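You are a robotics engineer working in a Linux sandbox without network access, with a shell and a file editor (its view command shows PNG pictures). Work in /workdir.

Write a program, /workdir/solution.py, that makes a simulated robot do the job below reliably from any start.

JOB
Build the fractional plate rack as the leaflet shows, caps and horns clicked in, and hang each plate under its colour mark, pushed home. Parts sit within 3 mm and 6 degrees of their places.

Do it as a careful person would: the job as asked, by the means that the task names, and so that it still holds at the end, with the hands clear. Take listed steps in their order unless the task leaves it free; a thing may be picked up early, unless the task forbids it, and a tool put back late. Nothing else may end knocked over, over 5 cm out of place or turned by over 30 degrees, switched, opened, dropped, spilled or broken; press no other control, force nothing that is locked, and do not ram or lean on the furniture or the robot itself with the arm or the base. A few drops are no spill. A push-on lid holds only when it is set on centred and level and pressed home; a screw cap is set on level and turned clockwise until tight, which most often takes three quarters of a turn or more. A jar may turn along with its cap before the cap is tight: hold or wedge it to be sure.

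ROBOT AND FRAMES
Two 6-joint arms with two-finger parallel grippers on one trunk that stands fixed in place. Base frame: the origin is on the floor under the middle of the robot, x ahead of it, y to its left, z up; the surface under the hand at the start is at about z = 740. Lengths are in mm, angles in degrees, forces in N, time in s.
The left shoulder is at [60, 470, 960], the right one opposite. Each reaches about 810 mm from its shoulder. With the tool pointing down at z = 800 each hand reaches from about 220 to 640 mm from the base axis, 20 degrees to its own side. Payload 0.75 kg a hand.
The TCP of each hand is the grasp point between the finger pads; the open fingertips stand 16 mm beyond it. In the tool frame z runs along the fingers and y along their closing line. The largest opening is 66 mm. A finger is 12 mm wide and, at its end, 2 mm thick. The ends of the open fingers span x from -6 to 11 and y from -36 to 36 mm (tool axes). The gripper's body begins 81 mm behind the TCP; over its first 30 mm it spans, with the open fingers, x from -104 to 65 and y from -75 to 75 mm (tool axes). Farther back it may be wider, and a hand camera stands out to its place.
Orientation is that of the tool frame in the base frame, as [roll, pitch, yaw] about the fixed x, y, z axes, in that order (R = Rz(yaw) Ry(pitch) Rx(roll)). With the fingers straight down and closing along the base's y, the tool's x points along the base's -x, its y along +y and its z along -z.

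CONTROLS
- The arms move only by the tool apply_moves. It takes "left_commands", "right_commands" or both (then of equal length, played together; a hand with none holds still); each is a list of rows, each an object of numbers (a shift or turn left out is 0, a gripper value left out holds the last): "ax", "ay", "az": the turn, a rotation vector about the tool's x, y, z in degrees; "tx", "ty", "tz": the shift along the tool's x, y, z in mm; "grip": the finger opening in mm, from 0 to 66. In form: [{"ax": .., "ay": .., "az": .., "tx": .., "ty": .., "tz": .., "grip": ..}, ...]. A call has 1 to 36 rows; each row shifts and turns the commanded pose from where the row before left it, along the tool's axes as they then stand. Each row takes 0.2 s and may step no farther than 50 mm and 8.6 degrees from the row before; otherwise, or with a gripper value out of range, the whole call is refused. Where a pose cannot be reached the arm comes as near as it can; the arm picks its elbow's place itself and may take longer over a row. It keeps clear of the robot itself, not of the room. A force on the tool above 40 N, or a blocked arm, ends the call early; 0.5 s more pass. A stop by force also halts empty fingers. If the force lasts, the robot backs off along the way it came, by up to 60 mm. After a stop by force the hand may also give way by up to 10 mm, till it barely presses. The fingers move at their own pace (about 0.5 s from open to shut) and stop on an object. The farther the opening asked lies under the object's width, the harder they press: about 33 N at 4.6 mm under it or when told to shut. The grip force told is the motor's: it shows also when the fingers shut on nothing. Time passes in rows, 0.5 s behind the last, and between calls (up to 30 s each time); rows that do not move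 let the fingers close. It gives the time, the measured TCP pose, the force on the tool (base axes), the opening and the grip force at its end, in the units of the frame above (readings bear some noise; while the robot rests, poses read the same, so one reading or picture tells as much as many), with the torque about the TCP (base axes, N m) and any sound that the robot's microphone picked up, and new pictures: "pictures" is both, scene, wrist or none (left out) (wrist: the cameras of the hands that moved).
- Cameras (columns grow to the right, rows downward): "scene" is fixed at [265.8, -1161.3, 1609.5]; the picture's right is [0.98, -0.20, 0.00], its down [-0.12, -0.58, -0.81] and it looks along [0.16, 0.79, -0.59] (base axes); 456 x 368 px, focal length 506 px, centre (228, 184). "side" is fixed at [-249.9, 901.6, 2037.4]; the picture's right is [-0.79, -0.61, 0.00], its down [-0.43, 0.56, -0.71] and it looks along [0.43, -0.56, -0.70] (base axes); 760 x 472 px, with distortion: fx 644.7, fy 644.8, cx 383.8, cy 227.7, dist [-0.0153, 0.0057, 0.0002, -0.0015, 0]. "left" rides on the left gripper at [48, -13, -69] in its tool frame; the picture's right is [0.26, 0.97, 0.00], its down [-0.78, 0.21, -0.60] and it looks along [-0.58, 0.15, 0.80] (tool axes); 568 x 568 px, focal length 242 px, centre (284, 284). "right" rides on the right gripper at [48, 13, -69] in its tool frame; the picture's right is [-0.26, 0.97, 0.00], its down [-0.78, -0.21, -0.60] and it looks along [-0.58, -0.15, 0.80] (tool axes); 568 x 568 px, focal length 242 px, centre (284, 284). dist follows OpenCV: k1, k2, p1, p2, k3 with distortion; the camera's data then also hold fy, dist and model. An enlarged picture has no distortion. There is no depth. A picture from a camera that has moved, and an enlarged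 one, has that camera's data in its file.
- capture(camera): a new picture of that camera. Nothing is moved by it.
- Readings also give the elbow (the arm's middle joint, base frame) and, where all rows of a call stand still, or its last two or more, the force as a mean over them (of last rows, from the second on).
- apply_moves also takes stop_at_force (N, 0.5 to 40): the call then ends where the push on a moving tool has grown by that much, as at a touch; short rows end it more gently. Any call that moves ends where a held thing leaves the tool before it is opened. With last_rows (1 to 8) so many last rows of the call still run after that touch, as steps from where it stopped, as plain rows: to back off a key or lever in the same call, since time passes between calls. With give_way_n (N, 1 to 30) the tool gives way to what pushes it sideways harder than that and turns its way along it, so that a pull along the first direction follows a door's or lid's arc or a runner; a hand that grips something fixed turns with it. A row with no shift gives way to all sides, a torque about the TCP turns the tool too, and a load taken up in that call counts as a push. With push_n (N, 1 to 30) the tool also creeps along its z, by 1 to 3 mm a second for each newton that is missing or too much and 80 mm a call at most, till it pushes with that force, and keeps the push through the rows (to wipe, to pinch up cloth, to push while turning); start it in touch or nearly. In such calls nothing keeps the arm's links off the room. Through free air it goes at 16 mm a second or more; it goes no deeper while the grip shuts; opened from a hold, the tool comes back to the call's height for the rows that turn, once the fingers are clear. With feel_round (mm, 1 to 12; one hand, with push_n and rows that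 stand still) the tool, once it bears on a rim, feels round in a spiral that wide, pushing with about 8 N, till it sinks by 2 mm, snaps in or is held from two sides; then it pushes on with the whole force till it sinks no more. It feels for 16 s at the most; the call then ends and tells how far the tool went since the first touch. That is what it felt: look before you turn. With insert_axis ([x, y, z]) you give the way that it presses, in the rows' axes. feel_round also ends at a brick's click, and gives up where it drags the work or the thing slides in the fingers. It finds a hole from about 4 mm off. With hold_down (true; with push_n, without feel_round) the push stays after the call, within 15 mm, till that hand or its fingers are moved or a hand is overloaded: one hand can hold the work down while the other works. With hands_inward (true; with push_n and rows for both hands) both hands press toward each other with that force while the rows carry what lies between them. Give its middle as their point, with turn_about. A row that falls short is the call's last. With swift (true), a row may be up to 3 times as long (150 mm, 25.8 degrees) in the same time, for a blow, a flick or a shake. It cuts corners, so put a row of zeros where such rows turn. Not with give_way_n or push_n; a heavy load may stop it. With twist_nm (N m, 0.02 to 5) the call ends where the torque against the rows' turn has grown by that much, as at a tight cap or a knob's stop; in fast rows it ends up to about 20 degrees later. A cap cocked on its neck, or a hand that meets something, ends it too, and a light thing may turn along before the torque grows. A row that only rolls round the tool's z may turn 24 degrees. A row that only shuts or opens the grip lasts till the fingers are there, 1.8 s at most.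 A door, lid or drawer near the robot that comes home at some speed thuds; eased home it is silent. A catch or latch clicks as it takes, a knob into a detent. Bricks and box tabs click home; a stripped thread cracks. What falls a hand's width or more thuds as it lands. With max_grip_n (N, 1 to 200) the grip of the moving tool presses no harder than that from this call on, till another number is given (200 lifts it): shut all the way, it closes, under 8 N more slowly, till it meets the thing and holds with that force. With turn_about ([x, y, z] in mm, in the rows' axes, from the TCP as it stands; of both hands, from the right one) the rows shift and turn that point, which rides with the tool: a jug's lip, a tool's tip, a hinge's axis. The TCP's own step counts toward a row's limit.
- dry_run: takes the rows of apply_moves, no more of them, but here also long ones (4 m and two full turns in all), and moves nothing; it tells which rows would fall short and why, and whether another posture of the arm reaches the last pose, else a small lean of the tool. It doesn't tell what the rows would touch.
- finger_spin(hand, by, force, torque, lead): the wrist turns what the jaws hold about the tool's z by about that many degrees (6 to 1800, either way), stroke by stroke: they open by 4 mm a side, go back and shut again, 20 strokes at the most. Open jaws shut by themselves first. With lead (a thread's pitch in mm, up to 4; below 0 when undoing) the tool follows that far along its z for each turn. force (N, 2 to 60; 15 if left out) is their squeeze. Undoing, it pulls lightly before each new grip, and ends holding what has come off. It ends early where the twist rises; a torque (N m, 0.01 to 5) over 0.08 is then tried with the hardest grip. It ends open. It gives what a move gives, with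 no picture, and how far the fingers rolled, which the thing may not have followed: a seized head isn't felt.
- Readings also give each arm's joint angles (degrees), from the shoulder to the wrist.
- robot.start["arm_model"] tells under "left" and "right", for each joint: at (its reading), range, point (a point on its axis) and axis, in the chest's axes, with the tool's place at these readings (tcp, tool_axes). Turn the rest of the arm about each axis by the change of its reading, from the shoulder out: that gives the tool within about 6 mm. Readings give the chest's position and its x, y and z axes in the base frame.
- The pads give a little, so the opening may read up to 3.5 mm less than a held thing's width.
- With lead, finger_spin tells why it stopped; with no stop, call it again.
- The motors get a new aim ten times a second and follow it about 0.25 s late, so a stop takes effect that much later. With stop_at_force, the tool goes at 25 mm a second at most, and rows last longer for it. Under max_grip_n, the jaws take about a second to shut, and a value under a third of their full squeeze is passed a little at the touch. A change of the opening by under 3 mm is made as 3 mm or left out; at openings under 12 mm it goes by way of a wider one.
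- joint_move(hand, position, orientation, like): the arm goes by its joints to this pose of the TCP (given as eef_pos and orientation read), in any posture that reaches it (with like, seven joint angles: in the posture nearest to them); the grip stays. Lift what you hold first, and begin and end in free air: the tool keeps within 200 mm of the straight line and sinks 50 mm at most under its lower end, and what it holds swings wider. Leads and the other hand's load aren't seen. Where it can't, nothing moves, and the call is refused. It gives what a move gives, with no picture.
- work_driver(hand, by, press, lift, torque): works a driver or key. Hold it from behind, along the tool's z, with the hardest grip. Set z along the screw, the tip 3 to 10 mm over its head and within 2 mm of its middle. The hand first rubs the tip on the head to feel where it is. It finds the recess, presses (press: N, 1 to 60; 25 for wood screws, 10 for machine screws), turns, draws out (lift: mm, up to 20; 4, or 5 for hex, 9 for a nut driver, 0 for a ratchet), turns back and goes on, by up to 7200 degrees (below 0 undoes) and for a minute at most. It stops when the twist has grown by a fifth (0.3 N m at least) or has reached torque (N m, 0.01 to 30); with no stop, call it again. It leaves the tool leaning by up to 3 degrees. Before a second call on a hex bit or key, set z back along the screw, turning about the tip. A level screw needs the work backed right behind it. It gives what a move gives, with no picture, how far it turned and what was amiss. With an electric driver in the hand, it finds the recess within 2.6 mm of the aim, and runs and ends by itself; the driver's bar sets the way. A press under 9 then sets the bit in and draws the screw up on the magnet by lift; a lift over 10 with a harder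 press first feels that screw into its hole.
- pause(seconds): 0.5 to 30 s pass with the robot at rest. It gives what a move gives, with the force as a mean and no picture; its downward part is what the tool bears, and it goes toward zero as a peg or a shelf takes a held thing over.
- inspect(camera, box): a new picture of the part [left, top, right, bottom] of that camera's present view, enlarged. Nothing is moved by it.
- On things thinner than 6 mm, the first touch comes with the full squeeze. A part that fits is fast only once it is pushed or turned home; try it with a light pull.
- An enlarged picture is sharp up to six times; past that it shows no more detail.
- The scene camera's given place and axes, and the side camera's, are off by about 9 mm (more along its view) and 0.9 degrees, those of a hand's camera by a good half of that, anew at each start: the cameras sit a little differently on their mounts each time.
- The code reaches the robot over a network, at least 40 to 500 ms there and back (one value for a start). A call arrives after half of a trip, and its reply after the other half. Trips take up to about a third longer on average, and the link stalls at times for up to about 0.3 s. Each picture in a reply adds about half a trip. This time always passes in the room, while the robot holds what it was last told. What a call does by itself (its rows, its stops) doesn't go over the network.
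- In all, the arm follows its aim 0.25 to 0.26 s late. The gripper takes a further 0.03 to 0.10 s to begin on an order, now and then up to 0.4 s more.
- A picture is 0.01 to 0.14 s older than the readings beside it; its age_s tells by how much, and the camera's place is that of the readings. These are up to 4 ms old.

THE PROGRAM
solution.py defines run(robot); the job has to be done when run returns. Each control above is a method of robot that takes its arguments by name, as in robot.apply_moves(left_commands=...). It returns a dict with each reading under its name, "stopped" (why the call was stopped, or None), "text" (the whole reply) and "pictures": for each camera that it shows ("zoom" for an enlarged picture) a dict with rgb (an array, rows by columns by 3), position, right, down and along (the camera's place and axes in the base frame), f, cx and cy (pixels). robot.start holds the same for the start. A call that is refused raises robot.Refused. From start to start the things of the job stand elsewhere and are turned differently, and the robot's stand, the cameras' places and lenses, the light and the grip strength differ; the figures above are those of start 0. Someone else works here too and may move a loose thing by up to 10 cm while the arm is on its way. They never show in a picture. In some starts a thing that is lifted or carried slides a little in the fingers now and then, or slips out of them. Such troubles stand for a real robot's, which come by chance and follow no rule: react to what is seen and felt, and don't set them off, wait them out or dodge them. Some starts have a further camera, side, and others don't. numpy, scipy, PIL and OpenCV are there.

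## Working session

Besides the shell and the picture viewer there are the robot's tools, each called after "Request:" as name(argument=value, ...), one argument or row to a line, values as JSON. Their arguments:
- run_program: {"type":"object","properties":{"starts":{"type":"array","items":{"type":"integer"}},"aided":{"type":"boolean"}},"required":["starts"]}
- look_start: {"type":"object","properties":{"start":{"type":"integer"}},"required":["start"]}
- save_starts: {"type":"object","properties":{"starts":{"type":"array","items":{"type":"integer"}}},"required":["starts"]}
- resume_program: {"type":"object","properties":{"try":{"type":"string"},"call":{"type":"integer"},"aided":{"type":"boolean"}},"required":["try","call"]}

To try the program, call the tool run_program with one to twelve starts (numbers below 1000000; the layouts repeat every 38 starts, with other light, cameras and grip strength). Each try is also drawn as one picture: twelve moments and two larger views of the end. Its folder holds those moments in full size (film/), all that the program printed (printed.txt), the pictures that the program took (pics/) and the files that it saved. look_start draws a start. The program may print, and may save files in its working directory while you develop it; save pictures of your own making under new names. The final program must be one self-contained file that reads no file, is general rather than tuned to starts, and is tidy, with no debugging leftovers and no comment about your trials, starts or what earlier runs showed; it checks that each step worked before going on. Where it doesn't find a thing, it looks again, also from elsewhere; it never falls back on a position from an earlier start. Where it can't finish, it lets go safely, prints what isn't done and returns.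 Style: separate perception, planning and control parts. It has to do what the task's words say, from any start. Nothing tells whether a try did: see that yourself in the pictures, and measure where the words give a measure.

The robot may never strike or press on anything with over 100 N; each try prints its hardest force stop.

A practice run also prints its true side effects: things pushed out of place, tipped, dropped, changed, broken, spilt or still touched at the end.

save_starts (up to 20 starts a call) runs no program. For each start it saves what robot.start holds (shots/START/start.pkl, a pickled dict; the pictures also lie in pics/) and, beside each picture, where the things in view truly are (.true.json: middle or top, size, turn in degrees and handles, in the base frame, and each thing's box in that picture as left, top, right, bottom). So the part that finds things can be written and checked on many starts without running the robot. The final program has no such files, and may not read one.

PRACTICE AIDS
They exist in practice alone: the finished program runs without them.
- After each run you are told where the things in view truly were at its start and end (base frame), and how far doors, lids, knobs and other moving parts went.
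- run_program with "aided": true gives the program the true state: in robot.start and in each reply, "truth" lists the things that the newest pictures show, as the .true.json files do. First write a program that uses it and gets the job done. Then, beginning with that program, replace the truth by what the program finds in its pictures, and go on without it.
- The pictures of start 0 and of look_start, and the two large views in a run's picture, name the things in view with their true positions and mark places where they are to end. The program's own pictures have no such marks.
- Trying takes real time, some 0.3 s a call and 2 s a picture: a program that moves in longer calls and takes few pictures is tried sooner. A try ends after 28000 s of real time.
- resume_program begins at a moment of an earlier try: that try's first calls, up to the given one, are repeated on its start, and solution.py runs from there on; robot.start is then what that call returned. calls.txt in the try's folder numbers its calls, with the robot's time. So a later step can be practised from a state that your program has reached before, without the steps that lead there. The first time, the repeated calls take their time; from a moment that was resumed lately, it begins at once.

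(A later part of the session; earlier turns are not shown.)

```bash
cd /workdir && wc -l parts/*.py && cat parts/10_geometry.py parts/20_models.py
```

```text
   266 parts/10_geometry.py
   149 parts/20_models.py
   339 parts/30_perception.py
   149 parts/35_sight.py
   176 parts/40_arm.py
   190 parts/50_control.py
   435 parts/60_planning.py
   205 parts/70_handling.py
   372 parts/80_job.py
  2281 total
"""Builds the fractional plate rack and hangs the plates on it.

Parts of this file: geometry, models of the kit and the gripper, perception, the arms' model,
control, planning, and the job itself.  Lengths are in mm, angles in radians unless named so.
"""
import re
from collections import namedtuple
from contextlib import contextmanager
from functools import partial
from itertools import product

import cv2
import numpy as np
from scipy.spatial import ConvexHull
from scipy.spatial.transform import Rotation

DEG = np.pi / 180
EX, EY, EZ = np.eye(3)


# ======================================================================================
# Geometry: rigid poses (4 x 4 matrices) and simple solids
# ======================================================================================

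def unit(v):
    v = np.asarray(v, float)
    return v / np.maximum(np.linalg.norm(v, axis=-1, keepdims=True), 1e-12)


def rot(vector):
    return cv2.Rodrigues(np.array(vector, float))[0]


def rotvec(matrix):
    return Rotation.from_matrix(matrix[:3, :3]).as_rotvec()


def pose(position=(0, 0, 0), rotation=np.eye(3)):
    out = np.eye(4)
    out[:3, :3], out[:3, 3] = rotation, position
    return out


def inverse(p):
    return pose(-p[:3, :3].T @ p[:3, 3], p[:3, :3].T)


def apply(p, points):
    return np.asarray(points, float) @ p[:3, :3].T + p[:3, 3]


def shifted(p, shift):
    return pose(shift) @ p


def backed(tool, distance):
    return shifted(tool, -distance * tool[:3, 2])


def motion(twist, centre):
    """The rigid motion that turns by twist[3:] about centre and shifts by twist[:3]."""
    turn = rot(twist[3:])
    return pose(centre + twist[:3] - turn @ centre, turn)


def difference(goal, now):
    """The shift and the turn, in the outer axes, that take one pose to another."""
    return np.r_[goal[:3, 3] - now[:3, 3], rotvec(goal[:3, :3] @ now[:3, :3].T)]


def moved(p, twist):
    return motion(np.asarray(twist, float), p[:3, 3]) @ p


def spread(shift, turn_deg, axes=np.eye(3)):
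    """Covariance of a pose from standard deviations along and about the given axes."""
    frame = np.kron(np.eye(2), axes)
    sigma = np.r_[np.broadcast_to(shift, 3), np.broadcast_to(turn_deg, 3) * DEG]
    return frame @ np.diag(sigma ** 2) @ frame.T


def pose_slopes(function, at, step=1e-5):
    """How the pose that a function gives shifts and turns with each of its arguments."""
    here = function(at)
    return np.array([difference(function(at + nudge), here) / step for nudge in step * np.eye(len(at))]).T


def sigmas(shift, turn_deg):
    return np.r_[[shift] * 3, [turn_deg * DEG] * 3]


def cube(middle, size):
    """The middles of a cube's faces."""
    return middle + np.r_[np.eye(3), -np.eye(3)] * size / 2


def thinned(points, pitch):
    return points[np.unique(np.round(points / pitch), axis=0, return_index=True)[1]]


class Belief:
    """A mean with its covariance."""

    def __init__(self, mean, sigma):
        self.mean, self.covariance = np.array(mean, float), np.diag(np.square(sigma))

    def fade(self, part, kept, sigma):
        """Lets a part drift back toward a mean of zero and a spread of sigma."""
        scale = np.ones(len(self.mean))
        scale[part] = kept
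        self.mean = self.mean * scale
        self.covariance = self.covariance * np.outer(scale, scale)
        self.covariance[part, part] += np.diag((1 - kept ** 2) * np.square(sigma))

    def observe(self, slopes, miss, noise):
        gain = self.covariance @ slopes.T @ np.linalg.inv(slopes @ self.covariance @ slopes.T + noise)
        self.mean = self.mean + gain @ miss
        self.covariance = self.covariance - gain @ slopes @ self.covariance


class Hull:
    """A convex solid whose edges are rounded by `bevel`."""

    def __init__(self, corners, colour, bevel=0.0, traced=True):
        self.corners = np.array(corners, float)
        self.colour, self.bevel, self.traced = colour, bevel, traced
        hull = ConvexHull(self.corners)
        normals = hull.equations[:, :3]
        edges = sorted((*sorted(set(hull.simplices[a]) & set(hull.simplices[b])), a, b)
                       for a in range(len(normals)) for b in hull.neighbors[a]
                       if a < b and normals[a] @ normals[b] < 0.995)
        first, last, left, right = np.array(edges).T
        self.faces = np.stack([normals[left], normals[right]], axis=1)
        inset = bevel * self.faces.sum(1) / (1 + (normals[left] * normals[right]).sum(1))[:, None]
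        self.start, self.span = self.corners[first] - inset, self.corners[last] - self.corners[first]
        self.planes, self.triangles = np.unique(hull.equations.round(4), axis=0), self.corners[hull.simplices]
        self.centre = (self.corners.min(0) + self.corners.max(0)) / 2
        self.radius = np.linalg.norm(self.corners - self.centre, axis=1).max()

    def outline(self, eye, pitch):
        """Edge points that face the eye, their tangents, and outward normals on the silhouette."""
        facing = np.einsum('efk,ek->ef', self.faces, eye - self.start) > 0
        length = np.linalg.norm(self.span, axis=1)
        tangent = self.span / length[:, None]
        middle = unit(self.faces.sum(1))
        out = unit(np.cross(tangent, eye - self.start))
        out *= np.sign((out * middle).sum(1))[:, None] * ~facing.all(1)[:, None]
        origin = self.start + self.bevel * np.where(facing.all(1)[:, None], middle, out)
        free = np.maximum(length - 2 * self.bevel, 0)
        count = np.round(free / pitch).astype(int) * facing.any(1)
        edge = np.repeat(np.arange(len(count)), count)
        part = (np.arange(len(edge)) - np.repeat(np.cumsum(count) - count, count) + 0.5) / count[edge]
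        along = self.bevel + part * free[edge]
        return origin[edge] + along[:, None] * tangent[edge], tangent[edge], out[edge]

    def entry(self, eye, rays):
        """How far along each unit ray the solid is entered; infinite for a miss."""
        slope = rays @ self.planes[:, :3].T
        room = -(self.planes[:, :3] @ eye + self.planes[:, 3] + 0.3 * self.bevel + 0.05)
        reach = room / np.where(slope == 0, 1e-12, slope)
        near = np.where(slope < 0, reach, 0).max(1)
        far = np.where(slope >= 0, reach, np.inf).min(1)
        return np.where(near < far, near, np.inf)

    def depth(self, points):
        """How deep points lie inside the solid; negative outside."""
        return -(points @ self.planes[:, :3].T + self.planes[:, 3]).max(-1)

    def skin(self, pitch):
        """Points on the surface, the corners among them."""
        count = int(2 * self.radius / pitch) + 2
        shares = np.array([(a, b, count - a - b) for a in range(count + 1) for b in range(count + 1 - a)]) / count
        return np.r_[self.corners, thinned((shares @ self.triangles).reshape(-1, 3), pitch)]


def block(low, high, colour, bevel=0.0, traced=True):
    return Hull([(x, y, z) for x in (low[0], high[0]) for y in (low[1], high[1])
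                 for z in (low[2], high[2])], colour, bevel, traced)


class Turned:
    """A solid of revolution about a line along x, from a closed profile of (x, radius) corners.

    `cores` are the tubes (from x, to x, inner radius, outer radius) that stand for its volume.
    """

    def __init__(self, profile, cores, colour, axis=(0, 0), traced=True):
        self.profile, self.cores = np.array(profile, float), cores
        self.colour, self.traced = colour, traced
        self.axis = np.r_[0.0, axis]
        side = np.roll(self.profile, -1, axis=0) - self.profile
        self.normals = unit(np.c_[-side[:, 1], side[:, 0]])
        low, high = self.profile[:, 0].min(), self.profile[:, 0].max()
        self.centre = self.axis + [(low + high) / 2, 0, 0]
        widest = self.profile[:, 1].max()
        self.radius = np.hypot((high - low) / 2, widest)
        self.corners = self.axis + [(x, y, z) for x in (low, high) for y in (-widest, widest)
                                    for z in (-widest, widest)]

    def outline(self, eye, pitch):
        eye = eye - self.axis
        parts = []
        for k, (x, radius) in enumerate(self.profile):
            before, after = self.normals[k - 1], self.normals[k]
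            if radius == 0:
                continue
            count = int(2 * np.pi * radius / pitch) + 6
            angle = (np.arange(count) + 0.5) * 2 * np.pi / count
            radial = np.c_[0 * angle, np.cos(angle), np.sin(angle)]
            points, tangent = x * EX + radius * radial, np.cross(EX, radial)
            faces = [n[0] * EX + n[1] * radial for n in (before, after)]
            facing = np.array([((eye - points) * face).sum(1) > 0 for face in faces])
            out = unit(np.cross(tangent, eye - points))
            out *= (np.sign((out * (faces[0] + faces[1])).sum(1)) * ~facing.all(0))[:, None]
            parts.append([a[facing.any(0)] for a in (points, tangent, out)])
            length = self.profile[(k + 1) % len(self.profile), 0] - x
            if after[1] > 0.999 and length > pitch and np.hypot(*eye[1:]) > radius:
                along = x + np.arange(pitch / 2, length, pitch)
                for sign in (-1, 1):
                    angle = np.arctan2(eye[2], eye[1]) + sign * np.arccos(radius / np.hypot(*eye[1:]))
                    out = np.tile([0, np.cos(angle), np.sin(angle)], (len(along), 1))
                    parts.append([np.outer(along, EX) + radius * out, 0 * out + EX, out])
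        points, tangent, out = (np.vstack(a) for a in zip(*parts))
        return points + self.axis, tangent, out

    def entry(self, eye, rays):
        eye = eye - self.axis
        forward = np.where(rays[:, 0] == 0, 1e-12, rays[:, 0])
        a = np.maximum((rays[:, 1:] ** 2).sum(1), 1e-12)
        closest = -(rays[:, 1:] @ eye[1:]) / a
        gap = eye[1:] @ eye[1:] - a * closest ** 2
        best = np.full(len(rays), np.inf)
        for low, high, inner, outer in self.cores:
            ends = (np.array([[low], [high]]) - eye[0]) / forward
            chord, hole = (np.sqrt(np.maximum(r ** 2 - gap, 0) / a) for r in (outer - 0.05, inner))
            near = np.maximum(ends.min(0), closest - chord)
            near = np.where(abs(near - closest) < hole, closest + hole, near)
            hit = (near < np.minimum(ends.max(0), closest + chord)) & (near > 0)
            best = np.where(hit, np.minimum(best, near), best)
        return best

    def depth(self, points):
        points = points - self.axis
        x, r = points[..., 0], np.hypot(points[..., 1], points[..., 2])
        return np.max([np.min([x - low, high - x, outer - r, r - inner if inner else outer + 0 * r], axis=0)
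                       for low, high, inner, outer in self.cores] or [0 * x - np.inf], axis=0)

    def skin(self, pitch):
        sides = zip(self.profile, np.roll(self.profile, -1, axis=0))
        rims = np.vstack([np.linspace(a, b, int(np.linalg.norm(b - a) / pitch) + 1, endpoint=False) for a, b in sides])
        return self.axis + [(x, radius * np.cos(angle), radius * np.sin(angle)) for x, radius in rims for angle in
                            np.linspace(0, 2 * np.pi, int(2 * np.pi * radius / pitch) + 1, endpoint=False)]


class Body:
    """A rigid thing: its solids in its own frame, and that frame's pose."""

    def __init__(self, kind, solids, where):
        self.kind, self.solids, self.pose = kind, solids, where

    def at(self, where):
        return Body(self.kind, self.solids, where)

    @property
    def position(self):
        return self.pose[:3, 3]


# ======================================================================================
# Models of the kit and of the gripper
#
# The kit's frame lies on the table under the middle of the panel's seat: x points away from
# the robot, y along the panel, z up.  Every part has its own x along that x when it is built in.
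# ======================================================================================

TABLE_Z = 740.0
TABLE_COLOUR = (165, 140, 100)
GREY, BLACK, STEEL = (72, 72, 72), (28, 28, 30), (125, 125, 125)
PLYWOOD, RED, PAPER, GRIPPER_GREY = (185, 165, 110), (170, 45, 45), (205, 205, 200), (50, 52, 56)

BASE_TOP, POST_TOP, POST_Y, POST_HALF = 12.0, 112.5, 167.0, 11.5
PANEL_HALF, PANEL_HEIGHT, PANEL_FACE = 170.0, 100.0, -6.0
PANEL_PACKED = (105.0, 0.0, 6.0)
HOLE_HEIGHT, HOLE_PITCH = 56.3, 112.0
HORN_RADIUS, HORN_LENGTH, PEG_LENGTH = 23.5, 52.3, 11.6
CAP_HEIGHT, CAP_TOP = 15.0, 4.0
Ring = namedtuple('Ring', 'radius bore thickness chamfer colour')
RINGS = {'bumper': Ring(35.0, 24.6, 8.0, 1.2, (45, 45, 50)), 'orange': Ring(44.0, 25.2, 4.0, 0.6, (190, 90, 35)),
         'teal': Ring(48.0, 25.2, 6.0, 0.6, (40, 115, 120)), 'white': Ring(52.0, 25.2, 10.0, 0.6, (195, 195, 195))}
MARKS = {'orange': HOLE_PITCH, 'teal': 0.0, 'white': -HOLE_PITCH}
SIDES = (-1, 1)


def panel_solids():
    solids = [block([PANEL_FACE, -PANEL_HALF, 0], [-PANEL_FACE, PANEL_HALF, PANEL_HEIGHT], PLYWOOD)]
    for colour, y in MARKS.items():
        solids.append(block([PANEL_FACE - 0.1, y - 30, PANEL_HEIGHT - 7.2], [PANEL_FACE, y + 30, PANEL_HEIGHT],
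                            RINGS[colour].colour))
        solids.append(Turned([(PANEL_FACE - 0.01, 0), (PANEL_FACE - 0.01, 9.5), (PANEL_FACE, 0)], [],
                             PLYWOOD, (y, HOLE_HEIGHT)))
    return solids


def cap_solids():
    """The origin is at the middle of the cap's underside, which comes to lie on the post."""
    return [block([-15.1, -10.5, 0], [15.1, 10.5, CAP_TOP], RED, 1.0)] + [
        block([s * 12.5, -10.5, CAP_TOP - CAP_HEIGHT], [s * 15.1, 10.5, 0], RED, 0.6) for s in SIDES]


def horn_solids():
    """The origin is at the middle of the horn's body; the peg points along x."""
    nose, back, tip = -HORN_LENGTH / 2, HORN_LENGTH / 2, HORN_LENGTH / 2 + PEG_LENGTH
    profile = [(nose, 0), (nose, 20.8), (nose + 4.5, HORN_RADIUS), (back, HORN_RADIUS), (back, 8.9),
               (tip - 2.1, 8.9), (tip, 6.8), (tip, 0)]
    cores = [(nose, nose + 4.5, 0, 20.8), (nose + 4.5, back, 0, HORN_RADIUS), (back, tip - 2.1, 0, 8.9)]
    return [Turned(profile, cores, BLACK)]


def ring_solids(radius, bore, thickness, chamfer, colour):
    face, rim = thickness / 2, thickness / 2 - chamfer
    front = [(-rim, bore), (-face, bore + chamfer), (-face, radius - chamfer), (-rim, radius)]
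    return [Turned(front + [(-x, r) for x, r in front[::-1]],
                   [(-face, face, bore + chamfer, radius - chamfer), (-rim, rim, bore, radius)], colour)]


SOLIDS = {'panel': panel_solids(), 'cap': cap_solids(), 'horn': horn_solids(),
          **{kind: ring_solids(*size) for kind, size in RINGS.items()}}
LIFTS = {'panel': 45.0, 'cap': 45.0, 'horn': 60.0, 'bumper': 80.0, 'orange': 112.0, 'teal': 112.0, 'white': 112.0}
WEIGHTS = {'panel': 2.5, 'cap': 0.1, 'horn': 1.0, 'bumper': 0.2, 'orange': 1.2, 'teal': 2.4, 'white': 4.9}


class Part(Body):
    """A loose part.

    `firm`: it is held in its place, so cameras can take their bearings from it.
    `built`: it is in its seat on the rack.  `way_out`: the straight move that frees it.
    """

    def __init__(self, kind, where, firm=False):
        super().__init__(kind, SOLIDS[kind], where)
        self.firm, self.built, self.way_out = firm, False, LIFTS[kind] * EZ


def base_solids():
    solids = [block([-85, -190, 0], [35, 190, BASE_TOP], GREY, 1.5)]
    flange = ((11.5, BASE_TOP), (11.5, POST_TOP), (8.3, POST_TOP), (6.5, POST_TOP - 8), (6.5, BASE_TOP))
    for end in SIDES:
        solids.append(block([-11.5, end * 171, BASE_TOP], [11.5, end * 176, POST_TOP], GREY, 0.7))
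        solids += [Hull([(s * x, end * y, z) for y in (158, 171) for x, z in flange], GREY, 0.5) for s in SIDES]
    return solids


def packed_kit(frame):
    """The fixtures, and the parts that come packed in them, for a kit whose frame is given."""
    def part(kind, *position):
        return Part(kind, frame @ pose(position), firm=kind != 'panel')

    fixtures = [Body('base', base_solids(), frame)]
    parts = [part('panel', *PANEL_PACKED)] + [part('horn', 85.1, -240.9 - 80 * k, 27.5) for k in range(3)]
    clips = [block([105 + s * 6.7, y - 10, 0], [105 + s * 10, y + 10, 22], GREY, traced=False)
             for s in SIDES for y in (-110, 110)]
    fixtures.append(Body('holder', clips, frame))
    fixtures.append(Body('cradle', [block([60.1, -432.7, 0], [110.5, -208.3, 1.3], STEEL, 0.5)], frame))
    for y, kinds in ((262.9, ('orange', 'teal', 'orange', 'white', 'teal')),
                     (382.9, ('teal', 'orange', 'white', 'orange', 'teal')), (-392.3, ('bumper',) * 3)):
        solids = [block([-91, y - 36.5, 0], [36 * len(kinds) - 95, y + 36.5, 3.3], STEEL, 0.5)]
        for slot, kind in enumerate(kinds):
            x, radius, thickness = 36 * slot - 75, RINGS[kind].radius, RINGS[kind].thickness
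            parts.append(part(kind, x, y, radius + 3.9))
            solids += [block([x + s * (thickness / 2 + 0.7), y - 31.3, 3.3],
                             [x + s * (thickness / 2 + 3.7), y + 31.3, 28.5], STEEL, 0.5) for s in SIDES]
        fixtures.append(Body('stand', solids, frame))
    keep_out = Hull([(x + depth, y, z) for x, z in ((215, 50), (340, 270)) for depth in (0, 60) for y in (-280, 380)],
                    PAPER, traced=False)
    fixtures.append(Body('leaflet', [keep_out], frame))
    return fixtures, parts


class Scene:
    """What is known to stand on the table."""

    def __init__(self, frame):
        self.fixtures, self.parts = packed_kit(frame)
        self.base, self.frame = self.fixtures[0], frame

    def rack(self):
        return [self.base] + [part for part in self.parts if part.built]

    def bodies(self, *left_out):
        return [body for body in self.fixtures + self.parts if body not in left_out]

    def landmarks(self):
        return self.fixtures + [part for part in self.parts if part.firm]


TIP, TIP_HALF = np.array([3.7, 0.0, 16.0]), 4.75
FINGER = ((-1.07, -0.34, 15.8), (8.43, 0, 16.5), (-1.07, 1.0, 15.8), (8.43, 1.35, 16.5),
          (-21.3, 5.3, -40), (-21.3, 6, -40), (19.0, 6.2, -40), (19.7, 26.5, -40))
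CARRIAGE = [(x, y, z) for x, z in ((-23, -55), (-23, -82), (31, -82), (31, -52), (25, -35), (-15, -35))
            for y in (-1, 24)]
HAND_BODY = [Hull([(x, y, z) for x in (-18, 22) for y in (-75, 75) for z in (-81, -104)]
                  + [(x, y, z) for x in (-34, 36) for y in (-22, 22) for z in (-94, -108)], GRIPPER_GREY, traced=False),
             block([-34, -33, -225], [42, 33, -108], GRIPPER_GREY, traced=False),
             Hull([(x, y, z) for x, z in ((-34, -132), (-80, -135), (-119, -116), (-106, -88), (-34, -108))
                   for y in (-24, 24)], GRIPPER_GREY, traced=False)]


def finger_solids(corners, opening, traced):
    return [Hull([(x, s * (y + opening / 2), z) for x, y, z in corners], GRIPPER_GREY, traced=traced)
            for s in SIDES]


def hand_solids(opening):
    """The gripper in the tool's frame; only the fingers have edges that are looked for."""
    return finger_solids(FINGER, opening, True) + finger_solids(CARRIAGE, opening, False) + HAND_BODY
```

```bash
cd /workdir && cat parts/60_planning.py
```

```text
# ======================================================================================
# Planning: grasps, presses, lookouts and routes that are within reach and touch nothing else
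# ======================================================================================

APPROACH_PLAY, RELEASE_PLAY, STANDOFF = 18.0, 8.0, 40.0
ROUND = ('horn', *RINGS)

Grasp = namedtuple('Grasp', 'tool width depth cost passing')
Place = namedtuple('Place', 'pose way_in play sides seat', defaults=[RELEASE_PLAY, tuple(SHOULDERS), True])
Transfer = namedtuple('Transfer', 'cost arm grasp tools')
NO_TRANSFER = Transfer(np.inf, None, None, None)


def place_of(part):
    return Place(part.pose, -part.way_out, APPROACH_PLAY, seat=False)


def pointing(tip, along, across):
    """The tool's pose with its fingertips at a point, given its z and roughly its y."""
    along = unit(along)
    across = unit(across - (across @ along) * along)
    axes = np.c_[np.cross(across, along), across, along]
    return pose(tip - axes @ TIP, axes)


def leaning(*turns):
    """Straight down, turned by some degrees about each of some axes in turn."""
    along = -EZ
    for axis, degrees in turns:
        along = rot(axis * degrees * DEG) @ along
    return along


def panel_grasps():
    for y, lean, skew, s in product((-30, -15, 0, 15, 30), range(-50, 51, 10), (0, -5, -10), SIDES):
        tool = pointing([0, y, PANEL_HEIGHT - 20], leaning((EY, skew), (EX, lean)), s * EX)
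        yield Grasp(tool, 12, 30, (skew / 8) ** 2, 0)


def cap_grasps():
    """Only a pinch on its legs and from above can seat a cap; the others serve to turn it over."""
    leans = [*product(range(-50, 51, 10), (-10, 0, 10)), *product((-160, -135, -110, -80, 80, 110, 135, 160), [0])]
    for (across, width), (lean, skew), s in product(((EX, 30.2), (EY, 21)), leans, SIDES):
        along = leaning((np.cross(across, EZ), skew), (across, lean))
        seats = width > 30 and abs(lean) <= 50
        yield Grasp(pointing(-4 * EZ if seats else 2 * along - 2 * EZ, along, s * across), width, 12 if seats else 20,
                    (lean / 40) ** 2 + (skew / 8) ** 2 if seats else np.inf, (skew / 8) ** 2 + (width < 30))


def horn_grasps():
    """A horn is pushed in best from behind its nose, and passed on best from near its peg."""
    for x, lean, s in product((-12, -4, 4, 14), (-90, -60, -30, *range(0, 71, 10)), SIDES):
        along = leaning((EY, -lean))
        yield Grasp(pointing(x * EX + 4 * along, along, s * EY), 2 * HORN_RADIUS, 32,
                    ((70 - lean) / 30) ** 2 + abs(x + 8) / 50 if lean >= 0 else np.inf, (14 - x) / 5 + max(lean, 0) / 40)


def ring_grasps(radius, bore, thickness, *_):
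    """A ring is hung by a pinch on its faces; one that lies flat is picked up by its wall."""
    deepest = bore + 2.5 + 0.2 * (radius - bore)
    for lean in (-40, -20, 0, 20, 40):
        tool = pointing((deepest + TIP_HALF * abs(np.sin(lean * DEG))) * EZ, leaning((EX, lean)), EX)
        cost = (lean / (2.5 * (radius - bore))) ** 2
        yield Grasp(tool, thickness, radius - deepest + 4, cost, cost)
    for skew, s in product((-10, 0, 10), SIDES):
        tool = pointing([thickness / 2 - 1.2, 0, (radius + bore) / 2], rot(skew * DEG * EY) @ EX, s * EZ)
        yield Grasp(tool, radius - bore, thickness + 4, np.inf, 3 + abs(skew) / 5)


def touches(spots, direction, straightness):
    """The (cost, pose) of the tool in which its shut fingertips press in a direction on some (cost, point) spots."""
    tools = []
    for lean, roll, spin in product(range(0, 81, 10), range(-60, 61, 15), range(0, 360, 45)):
        along = leaning((EY, -lean), (EX, roll))
        off_line = np.arccos(np.clip(along @ direction, -1, 1)) / DEG
        if off_line < 62:
            shape = pointing(np.zeros(3), along, rot(along * spin * DEG) @ np.cross(along, EX + 1e-3 * EZ))
            shape = shifted(shape, -(apply(shape, FINGER[:4]) @ direction).max() * direction)
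            tools += [(cost + (off_line / straightness) ** 2, shifted(shape, point)) for cost, point in spots]
    return tools


def touches_along_horn(face):
    """The (cost, pose) of the tool in which its shut fingertips, just above a horn, press on a ring's face."""
    return [((roll / 25) ** 2 + ((lean - 40) / 15) ** 2, face @ pose(rotation=rot(roll * DEG * EX))
             @ pointing([-1, 0, HORN_RADIUS + 3], leaning((EY, -lean)), s * EX))
            for roll in range(-45, 46, 15) for lean in (30, 35, 40, 45) for s in SIDES]


def turns_of(kind):
    """The turns that leave a part looking the same."""
    flips = [np.eye(3)] if kind in ('panel', 'horn') else [np.eye(3), rot(np.pi * EZ)]
    spins = range(0, 360, 10) if kind in ROUND else [0]
    return [pose(rotation=flip @ rot(spin * DEG * EX)) for flip in flips for spin in spins]


GRASPS = {'panel': list(panel_grasps()), 'cap': list(cap_grasps()), 'horn': list(horn_grasps()),
          **{kind: list(ring_grasps(*ring)) for kind, ring in RINGS.items()}}
TURNS = {kind: turns_of(kind) for kind in SOLIDS}
SKINS = {kind: np.vstack([solid.skin(10) for solid in solids]) for kind, solids in SOLIDS.items()}
FINGER_SKIN = np.vstack([finger_solids(FINGER, 0, False)[1].skin(5), finger_solids(CARRIAGE, 0, False)[1].skin(10)])
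BODY_SKIN = np.vstack([solid.skin(12) for solid in HAND_BODY])
CAMERA_SKIN = block([-11, -11, -22], [11, 11, 1], GRIPPER_GREY).skin(8)


def most_alike(kind, goal, near):
    """Of the poses that look like the goal, the one that is turned least from another."""
    goal = max((goal @ turn for turn in TURNS[kind]), key=lambda alike: np.trace(alike[:3, :3].T @ near[:3, :3]))
    return goal @ pose(rotation=rot(EX * rotvec(inverse(goal) @ near)[0])) if kind in ROUND else goal


def slide(kind, grasp, hold):
    """The motion, in the tool's frame, from where a grasp means a part to lie to where it does lie."""
    return hold @ inverse(most_alike(kind, inverse(grasp.tool), hold))


def pinched(kind, grasp, hold):
    """A part's pose in the tool's frame, shifted to where the shut fingers must have it."""
    slid = slide(kind, grasp, hold)
    return shifted(hold, ((TIP - apply(slid, TIP)) @ slid[:3, 1]) * slid[:3, 1])


def has_slid(arm):
    """Whether the load lies far from where the grasp meant it to."""
    slid = slide(arm.held.kind, arm.grasp, arm.hold)
    return np.linalg.norm(apply(slid, TIP) - TIP) > 6 or np.linalg.norm(rotvec(slid)) > 12 * DEG


def approach(grasp, tool):
    return [backed(tool, back) for back in (0, grasp.depth, grasp.depth + STANDOFF)]


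def pivoting(kind, where, tool):
    """The cost of the torque with which a part's weight turns it between the fingertips."""
    lever = apply(where, SOLIDS[kind][0].centre) - apply(tool, TIP)
    return (np.cross(lever, WEIGHTS[kind] * EZ) @ tool[:3, 1] / 70) ** 2


def hand_cloud(arm, opening, load=None):
    """Points on the hand, and on a load given as (kind, hold), with the room that each should have."""
    finger = FINGER_SKIN + EY * opening / 2
    points = np.vstack([finger, finger * [1, -1, 1], BODY_SKIN, apply(arm.mount, CAMERA_SKIN)])
    margins = np.clip(2.5 + 0.1 * (TIP[2] - points[:, 2]), 0, 8)
    if load:
        skin = apply(load[1], SKINS[load[0]])
        points, margins = np.r_[points, skin], np.r_[margins, np.full(len(skin), 4.0)]
    return points, margins


class Obstacles:
    """The table and some bodies."""

    def __init__(self, bodies):
        self.solids = [(inverse(body.pose), solid) for body in bodies for solid in body.solids]
        corners = [apply(body.pose, solid.corners) for body in bodies for solid in body.solids]
        self.low, self.high = np.array([c.min(0) for c in corners]), np.array([c.max(0) for c in corners])

    def room(self, tool, cloud, scale=1.0):
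        """The least share of its margin that any point of a cloud keeps; 1 if all keep all of it."""
        points, margins = apply(tool, cloud[0]), scale * cloud[1]
        share = min(((points[:, 2] - TABLE_Z) / margins).min(), 1.0)
        low, high = points - margins[:, None], points + margins[:, None]
        for k in np.nonzero(((self.low < high.max(0)) & (self.high > low.min(0))).all(1))[0]:
            near = ((self.low[k] < high) & (self.high[k] > low)).all(1)
            if near.any():
                frame, solid = self.solids[k]
                share = min(share, (-solid.depth(apply(frame, points[near])) / margins[near]).min())
        return share

    def crowding(self, tools, cloud, scale=1.0):
        """The cost of the tightest of some poses of a cloud."""
        share = 1.0
        for tool in tools:
            share = min(share, self.room(tool, cloud, scale))
            if share < 0.3:
                return np.inf
        return 12 * (1 - share) ** 2


def strain(arm, *tools):
    """The cost of the worst of some poses of the tool; infinite beyond reach or near a joint's limit."""
    worst = 0.0
    for tool in tools:
        q = arm.calibration.joints(tool) if tool[2, 2] < 0.2 else None
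        if q is None:
            return np.inf
        wrist = tool[:3, 3] - WRIST_TO_TCP * tool[:3, 2]
        if np.hypot(*(wrist - SHOULDERS[arm.side])[:2]) < 170 or (wrist[0] < 210 and wrist[2] < 1190 - 1.4 * wrist[0]):
            return np.inf
        waist, shoulder, elbow, roll, pitch, spin = q / DEG
        if not (abs(waist) < 100 and -90 < shoulder < 67 and 26 < elbow < 155 and abs(roll) < 140
                and 14 < pitch < 110 and abs(spin) < 160):
            return np.inf
        worst = max(worst, (max(65 - elbow, 0) / 20) ** 2 + (max(35 - pitch, 0) / 12) ** 2
                    + (roll / 90) ** 2 + (spin / 130) ** 4)
    return worst


def arm_spheres(arm, q, bare):
    """Spheres that hold an arm, and unless it is taken `bare`, its fingers and its load."""
    tool, elbow = arm.calibration.tool(q), elbow_of(arm.side, q)
    wrist = tool[:3, 3] - WRIST_TO_TCP * tool[:3, 2]
    spheres = [(*point, 45) for point in (*np.linspace(SHOULDERS[arm.side], elbow, 5), *np.linspace(elbow, wrist, 6))]
    spheres += [(*apply(tool, point), radius) for point, radius in (
        ((0, 0, -145), 50), ((-75, 0, -108), 40), ((50, 0, -80), 30), ((0, 0, -55), 38),
        *(((0, y, -92), 35) for y in (-45, 0, 45)))]
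    if not bare:
        spheres += [(*apply(tool, point), 40) for point in ((0, 0, -5), (0, -35, -55), (0, 35, -55))]
        if arm.held:
            spheres += [(*point, 15) for point in apply(tool @ arm.hold, SKINS[arm.held.kind][::8])]
    return np.array(spheres)


def arms_gap(arm, postures, other, q, bare=False):
    """The least distance between one arm in any of some postures and the other arm."""
    mine, theirs = np.vstack([arm_spheres(arm, posture, bare) for posture in postures]), arm_spheres(other, q, bare)
    return (np.linalg.norm(mine[:, None, :3] - theirs[:, :3], axis=2) - mine[:, 3:] - theirs[:, 3]).min()


def closeness(arm, tools, other, q):
    """The cost of how near an arm comes, in some poses of its tool, to another that works at the same spot."""
    gap = arms_gap(arm, [arm.calibration.joints(tool) for tool in tools], other, q, bare=True)
    return np.inf if gap < 20 else (max(60 - gap, 0) / 25) ** 2


def cheapest(options, extra_cost, limit=np.inf):
    """The (cost, option) that is cheapest once a further cost, dearer to work out, is added."""
    best = (np.inf, None)
    for cost, option in sorted(options, key=lambda pair: pair[0]):
        if cost >= min(best[0], limit):
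            break
        best = min(best, (cost + extra_cost(option), option), key=lambda pair: pair[0])
    return best


class Planner:
    ARMS_GAP = 35.0

    def __init__(self, scene, arms):
        self.scene, self.arms = scene, arms

    def transfer(self, part, places, holds=None):
        """The best of some (arm, grasp) holds for a part at each of some Places, with the tool's poses there."""
        rest = self.scene.bodies(part)
        others, around = Obstacles(rest), [Obstacles(rest + [part.at(place.pose)]) for place in places]

        def options(arm, grasp, place):
            for turn in TURNS[part.kind]:
                tool = place.pose @ turn @ grasp.tool
                cost = strain(arm, tool, shifted(tool, -place.way_in), backed(tool, grasp.depth + STANDOFF))
                outward = max(tool[1, 2] * np.sign(SHOULDERS[arm.side][1]), 0)
                yield cost + pivoting(part.kind, place.pose, tool) + (outward / 0.3) ** 2, tool

        def crowding(arm, grasp, place, obstacles, tool):
            ways_in = [shifted(tool, -share * place.way_in) for share in (0.5, 1)]
            return (obstacles.crowding(approach(grasp, tool), hand_cloud(arm, min(grasp.width + place.play, 66)))
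                    + others.crowding(ways_in, hand_cloud(arm, grasp.width)))

        ways = []
        for arm, grasp in holds or product(self.arms.values(), GRASPS[part.kind]):
            cost = grasp.cost if places[-1].seat else grasp.passing
            if cost < np.inf and all(arm.side in place.sides for place in places):
                choices = [list(options(arm, grasp, place)) for place in places]
                ways.append((cost + sum(min(cost for cost, _ in each) for each in choices), cost, arm, grasp, choices))
        best = NO_TRANSFER
        for bound, cost, arm, grasp, choices in sorted(ways, key=lambda way: way[0]):
            if bound >= best.cost:
                break
            tools = []
            for place, each, obstacles in zip(places, choices, around):
                extra, tool = cheapest(each, partial(crowding, arm, grasp, place, obstacles), best.cost - cost)
                cost, tools = cost + extra, tools + [tool]
                if cost >= best.cost:
                    break
            else:
                best = Transfer(cost, arm, grasp, tools)
        return best

    def picking(self, parts, place):
        """Which of some parts to pick up, and how, so that it can be brought to a Place or else be passed on."""
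        def direct(part):
            return self.transfer(part, [place_of(part), place])

        def relayed(part):
            if part.kind in ROUND:
                return self.transfer(part, [place_of(part)])
            return self.stopover(part, place, lambda stop: self.transfer(part, [place_of(part), stop]))[1]

        for way in (direct, relayed):
            plan, part = min(((way(part), part) for part in parts), key=lambda pair: pair[0].cost)
            if plan.arm:
                return part, plan
        raise Trouble(f'the {parts[0].kind} is out of reach')

    def placing(self, arm, place):
        """How an arm can bring its load to a Place, as it lies in the hand or else as it nearly lies there."""
        lying = arm.grasp._replace(tool=inverse(arm.hold))
        plan = self.transfer(arm.held, [place], [(arm, lying)])
        return plan if plan.arm or has_slid(arm) else self.transfer(arm.held, [place], [(arm, arm.grasp)])

    def _takings(self, giver, taker, place):
        """The (cost, grasp, pose in the giver's frame) in which one hand can take the other's load on to a Place."""
        part, hand = giver.held, Obstacles([giver.hand.at(np.eye(4))])
        for grasp in GRASPS[part.kind]:
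            onward = self.transfer(part, [place], [(taker, grasp)]).cost
            shut, wide = (hand_cloud(taker, min(grasp.width + play, 66)) for play in (0, APPROACH_PLAY))
            for tool in (giver.hold @ turn @ grasp.tool for turn in TURNS[part.kind]):
                if onward < np.inf and tool[2, 2] < 0.3:
                    yield (onward + hand.crowding([tool], shut, 2) + hand.crowding(approach(grasp, tool), wide, 2.5),
                           grasp, tool)

    def handover(self, giver, taker, place):
        """The tool's pose in which one arm can offer its load, and how the other takes it from there to a Place."""
        part, toward = giver.held, np.sign(SHOULDERS[taker.side][1])
        takings = sorted(self._takings(giver, taker, place), key=lambda taking: taking[0])[:120]
        around, options = Obstacles(self.scene.bodies(part)), []
        for lean, yaw, spin in product((0, 25, 50, 75), (0, 30), range(0, 360, 30)):
            along = leaning((EX, toward * lean), (EZ, -toward * yaw))
            offer = pointing([370, -toward * 20, TABLE_Z + 210], along, rot(along * spin * DEG) @ EX)
            giving = strain(giver, offer, backed(offer, 70)) + pivoting(part.kind, offer @ giver.hold, offer)
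            for cost, grasp, tool in takings * int(giving < np.inf):
                tools = approach(grasp, offer @ tool)
                cost += giving + strain(taker, *tools[::2]) + pivoting(part.kind, offer @ giver.hold, tools[0])
                options.append((cost, (offer, grasp, tools)))

        def hindrance(option):
            offer, grasp, tools = option
            return (closeness(taker, tools, giver, giver.calibration.joints(offer))
                    + around.crowding(tools, hand_cloud(taker, 66), 4))

        cost, best = cheapest(options, hindrance)
        if best is None:
            raise Trouble(f'the {part.kind} cannot be passed to the other hand')
        return best[0], Transfer(cost, taker, best[1], best[2][:1])

    def stopover(self, part, place, bringing):
        """A Place on the table from which a part can be taken anew to another, and the plan that brings it there."""
        around, best = Obstacles(self.scene.bodies(part)), (np.inf, None, NO_TRANSFER)
        clearance = SKINS[part.kind], np.full(len(SKINS[part.kind]), 20.0)
        for rest, x, y in product(resting_poses(part.kind), (300, 340), (0, -60, 60)):
            stop = Place(on_table(x, y, 0) @ rest, -LIFTS[part.kind] * EZ, seat=False)
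            plan = bringing(stop) if around.room(shifted(stop.pose, 21 * EZ), clearance) == 1 else NO_TRANSFER
            if plan.cost < best[0]:
                onward = self.transfer(part, [stop._replace(play=APPROACH_PLAY), place]).cost
                best = min(best, (plan.cost + onward, stop, plan), key=lambda option: option[0])
                if onward < 1.5 and best[0] < 8:
                    break
        return best[1:]

    def press(self, body, tools, way_in, busy=None):
        """The cost, the arm and the best of some (cost, pose) of the tool to press on a body with shut fingertips.

        A `busy` arm stays where it is.
        """
        direction, arms = unit(way_in), [arm for arm in self.arms.values() if arm is not busy]
        obstacles, pressed = Obstacles(self.scene.bodies(body) + ([busy.hand] if busy else [])), Obstacles([body])
        options = [(cost + strain(arm, tool, shifted(tool, -way_in)), (arm, tool))
                   for (cost, tool), arm in product(tools, arms)]

        def crowding(option):
            arm, tool = option
            tools, cloud = [shifted(tool, -share * way_in) for share in (0.05, 0.5, 1)], hand_cloud(arm, 0)
            cost = closeness(arm, tools, busy, busy.q) if busy else 0
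            return cost if cost == np.inf else (cost + obstacles.crowding(tools, cloud)
                                                + pressed.crowding([shifted(tool, -3 * direction)], cloud))

        return cheapest(options, crowding)

    def lookout(self, arm, points, busy, postures, distances):
        """The joint angles from which an arm's camera sees some points past the busy arm in its postures."""
        middle, obstacles = points.mean(0), Obstacles(self.scene.bodies())
        cloud, sideways = hand_cloud(arm, 66), np.sign(SHOULDERS[arm.side][1])
        gaze = unit(arm.eye[:3, 2] + EZ)
        tools = []
        for far, turn, rise, roll in product(distances, (0, 20, 40, 60), (15, 30, 45), (-90, -45, 0, 45, 90)):
            away = rot(-sideways * turn * DEG * EZ) @ rot(rise * DEG * EY) @ -EX
            upright = pointing(np.zeros(3), -away, np.cross(-away, -EZ))[:3, :3]
            axes = rot(roll * DEG * away) @ upright @ rot(np.cross(gaze, EZ))
            tools.append((0.5, pose(middle + far * away - axes @ arm.eye[:3, 3], axes)))

        def cost(tool):
            away = (tool @ arm.eye)[:3, 3] - middle
            far = np.linalg.norm(away)
            return (strain(arm, tool) + (max(far - distances[0], 0) / 110) ** 2 + (max(distances[0] - far, 0) / 40) ** 2
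                    + (np.arccos(-away[0] / far) / (55 * DEG)) ** 4)

        def hindrance(tool):
            q, camera = arm.calibration.joints(tool), tool @ arm.eye
            local = apply(inverse(camera), points)
            if (abs(local[:, :2]) > local[:, 2:]).any() or arms_gap(busy, postures, arm, q) < self.ARMS_GAP + 15:
                return np.inf
            if min(arms_gap(busy, postures[:1], arm, way) for way in sampled([arm.q, q], 15 * DEG)) < self.ARMS_GAP:
                return np.inf
            hands = [Body('hand', hand_solids(66), tool), busy.hand.at(busy.calibration.tool(postures[-1]))]
            sight = points - camera[:3, 3]
            hidden = cast(hands, camera[:3, 3], unit(sight))[0] < np.linalg.norm(sight, axis=1)
            return 8 * hidden.mean() + (np.inf if obstacles.room(tool, cloud, 4) < 1 else 0)

        tool = cheapest([(move + cost(tool), tool) for move, tool in [(0, arm.tool), *tools]], hindrance)[1]
        return None if tool is None else arm.calibration.joints(tool)

    def route(self, arm, goal, opening, busy=None):
        """The corners of a free joint path to a posture: straight there, or by way of a raised arm."""
        obstacles = Obstacles(self.scene.bodies(arm.held) + ([busy.hand] if busy else []))
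        cloud = hand_cloud(arm, opening, arm.held and (arm.held.kind, arm.hold))
        ends = np.array([apply(arm.calibration.tool(q), TIP) for q in (arm.q, goal)])

        def room(corners):
            share = min(arms_gap(arm, sampled(corners), busy, busy.q, bare=True) / 25, 1.0) if busy else 1.0
            for tool in map(arm.calibration.tool, sampled(corners)):
                from_ends = np.linalg.norm(ends - apply(tool, TIP), axis=1).min()
                share = min(share, obstacles.room(tool, cloud, np.clip(0.3 + from_ends / 20, 0, 3.5)))
                if share < 0:
                    break
            return share

        def lifts(q):
            tool = arm.calibration.tool(q)
            inward = unit((SHOULDERS[arm.side] - tool[:3, 3]) * [1, 1, 0])
            tools = [(height, shifted(tool, height * (EZ + share * inward)))
                     for height, share in ((40, 0.4), (90, 0.4), (100, 0), (170, 0.3))]
            return [(0, q)] + [(height, arm.calibration.joints(tool)) for height, tool in tools
                               if strain(arm, tool) < np.inf] + [(200, q - 20 * DEG * np.eye(6)[1])]

        best = (0.0, None)
        for (_, first), (_, last) in sorted(product(lifts(arm.q), lifts(goal)), key=lambda ends: ends[0][0] + ends[1][0]):
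            corners = [arm.q, first, last, goal]
            best = max(best, (room(corners), corners), key=lambda pair: pair[0])
            if best[0] == 1:
                break
        if best[0] < 0.4:
            raise Trouble(f'there is no free way for the {arm.side} arm')
        return best[1]
```

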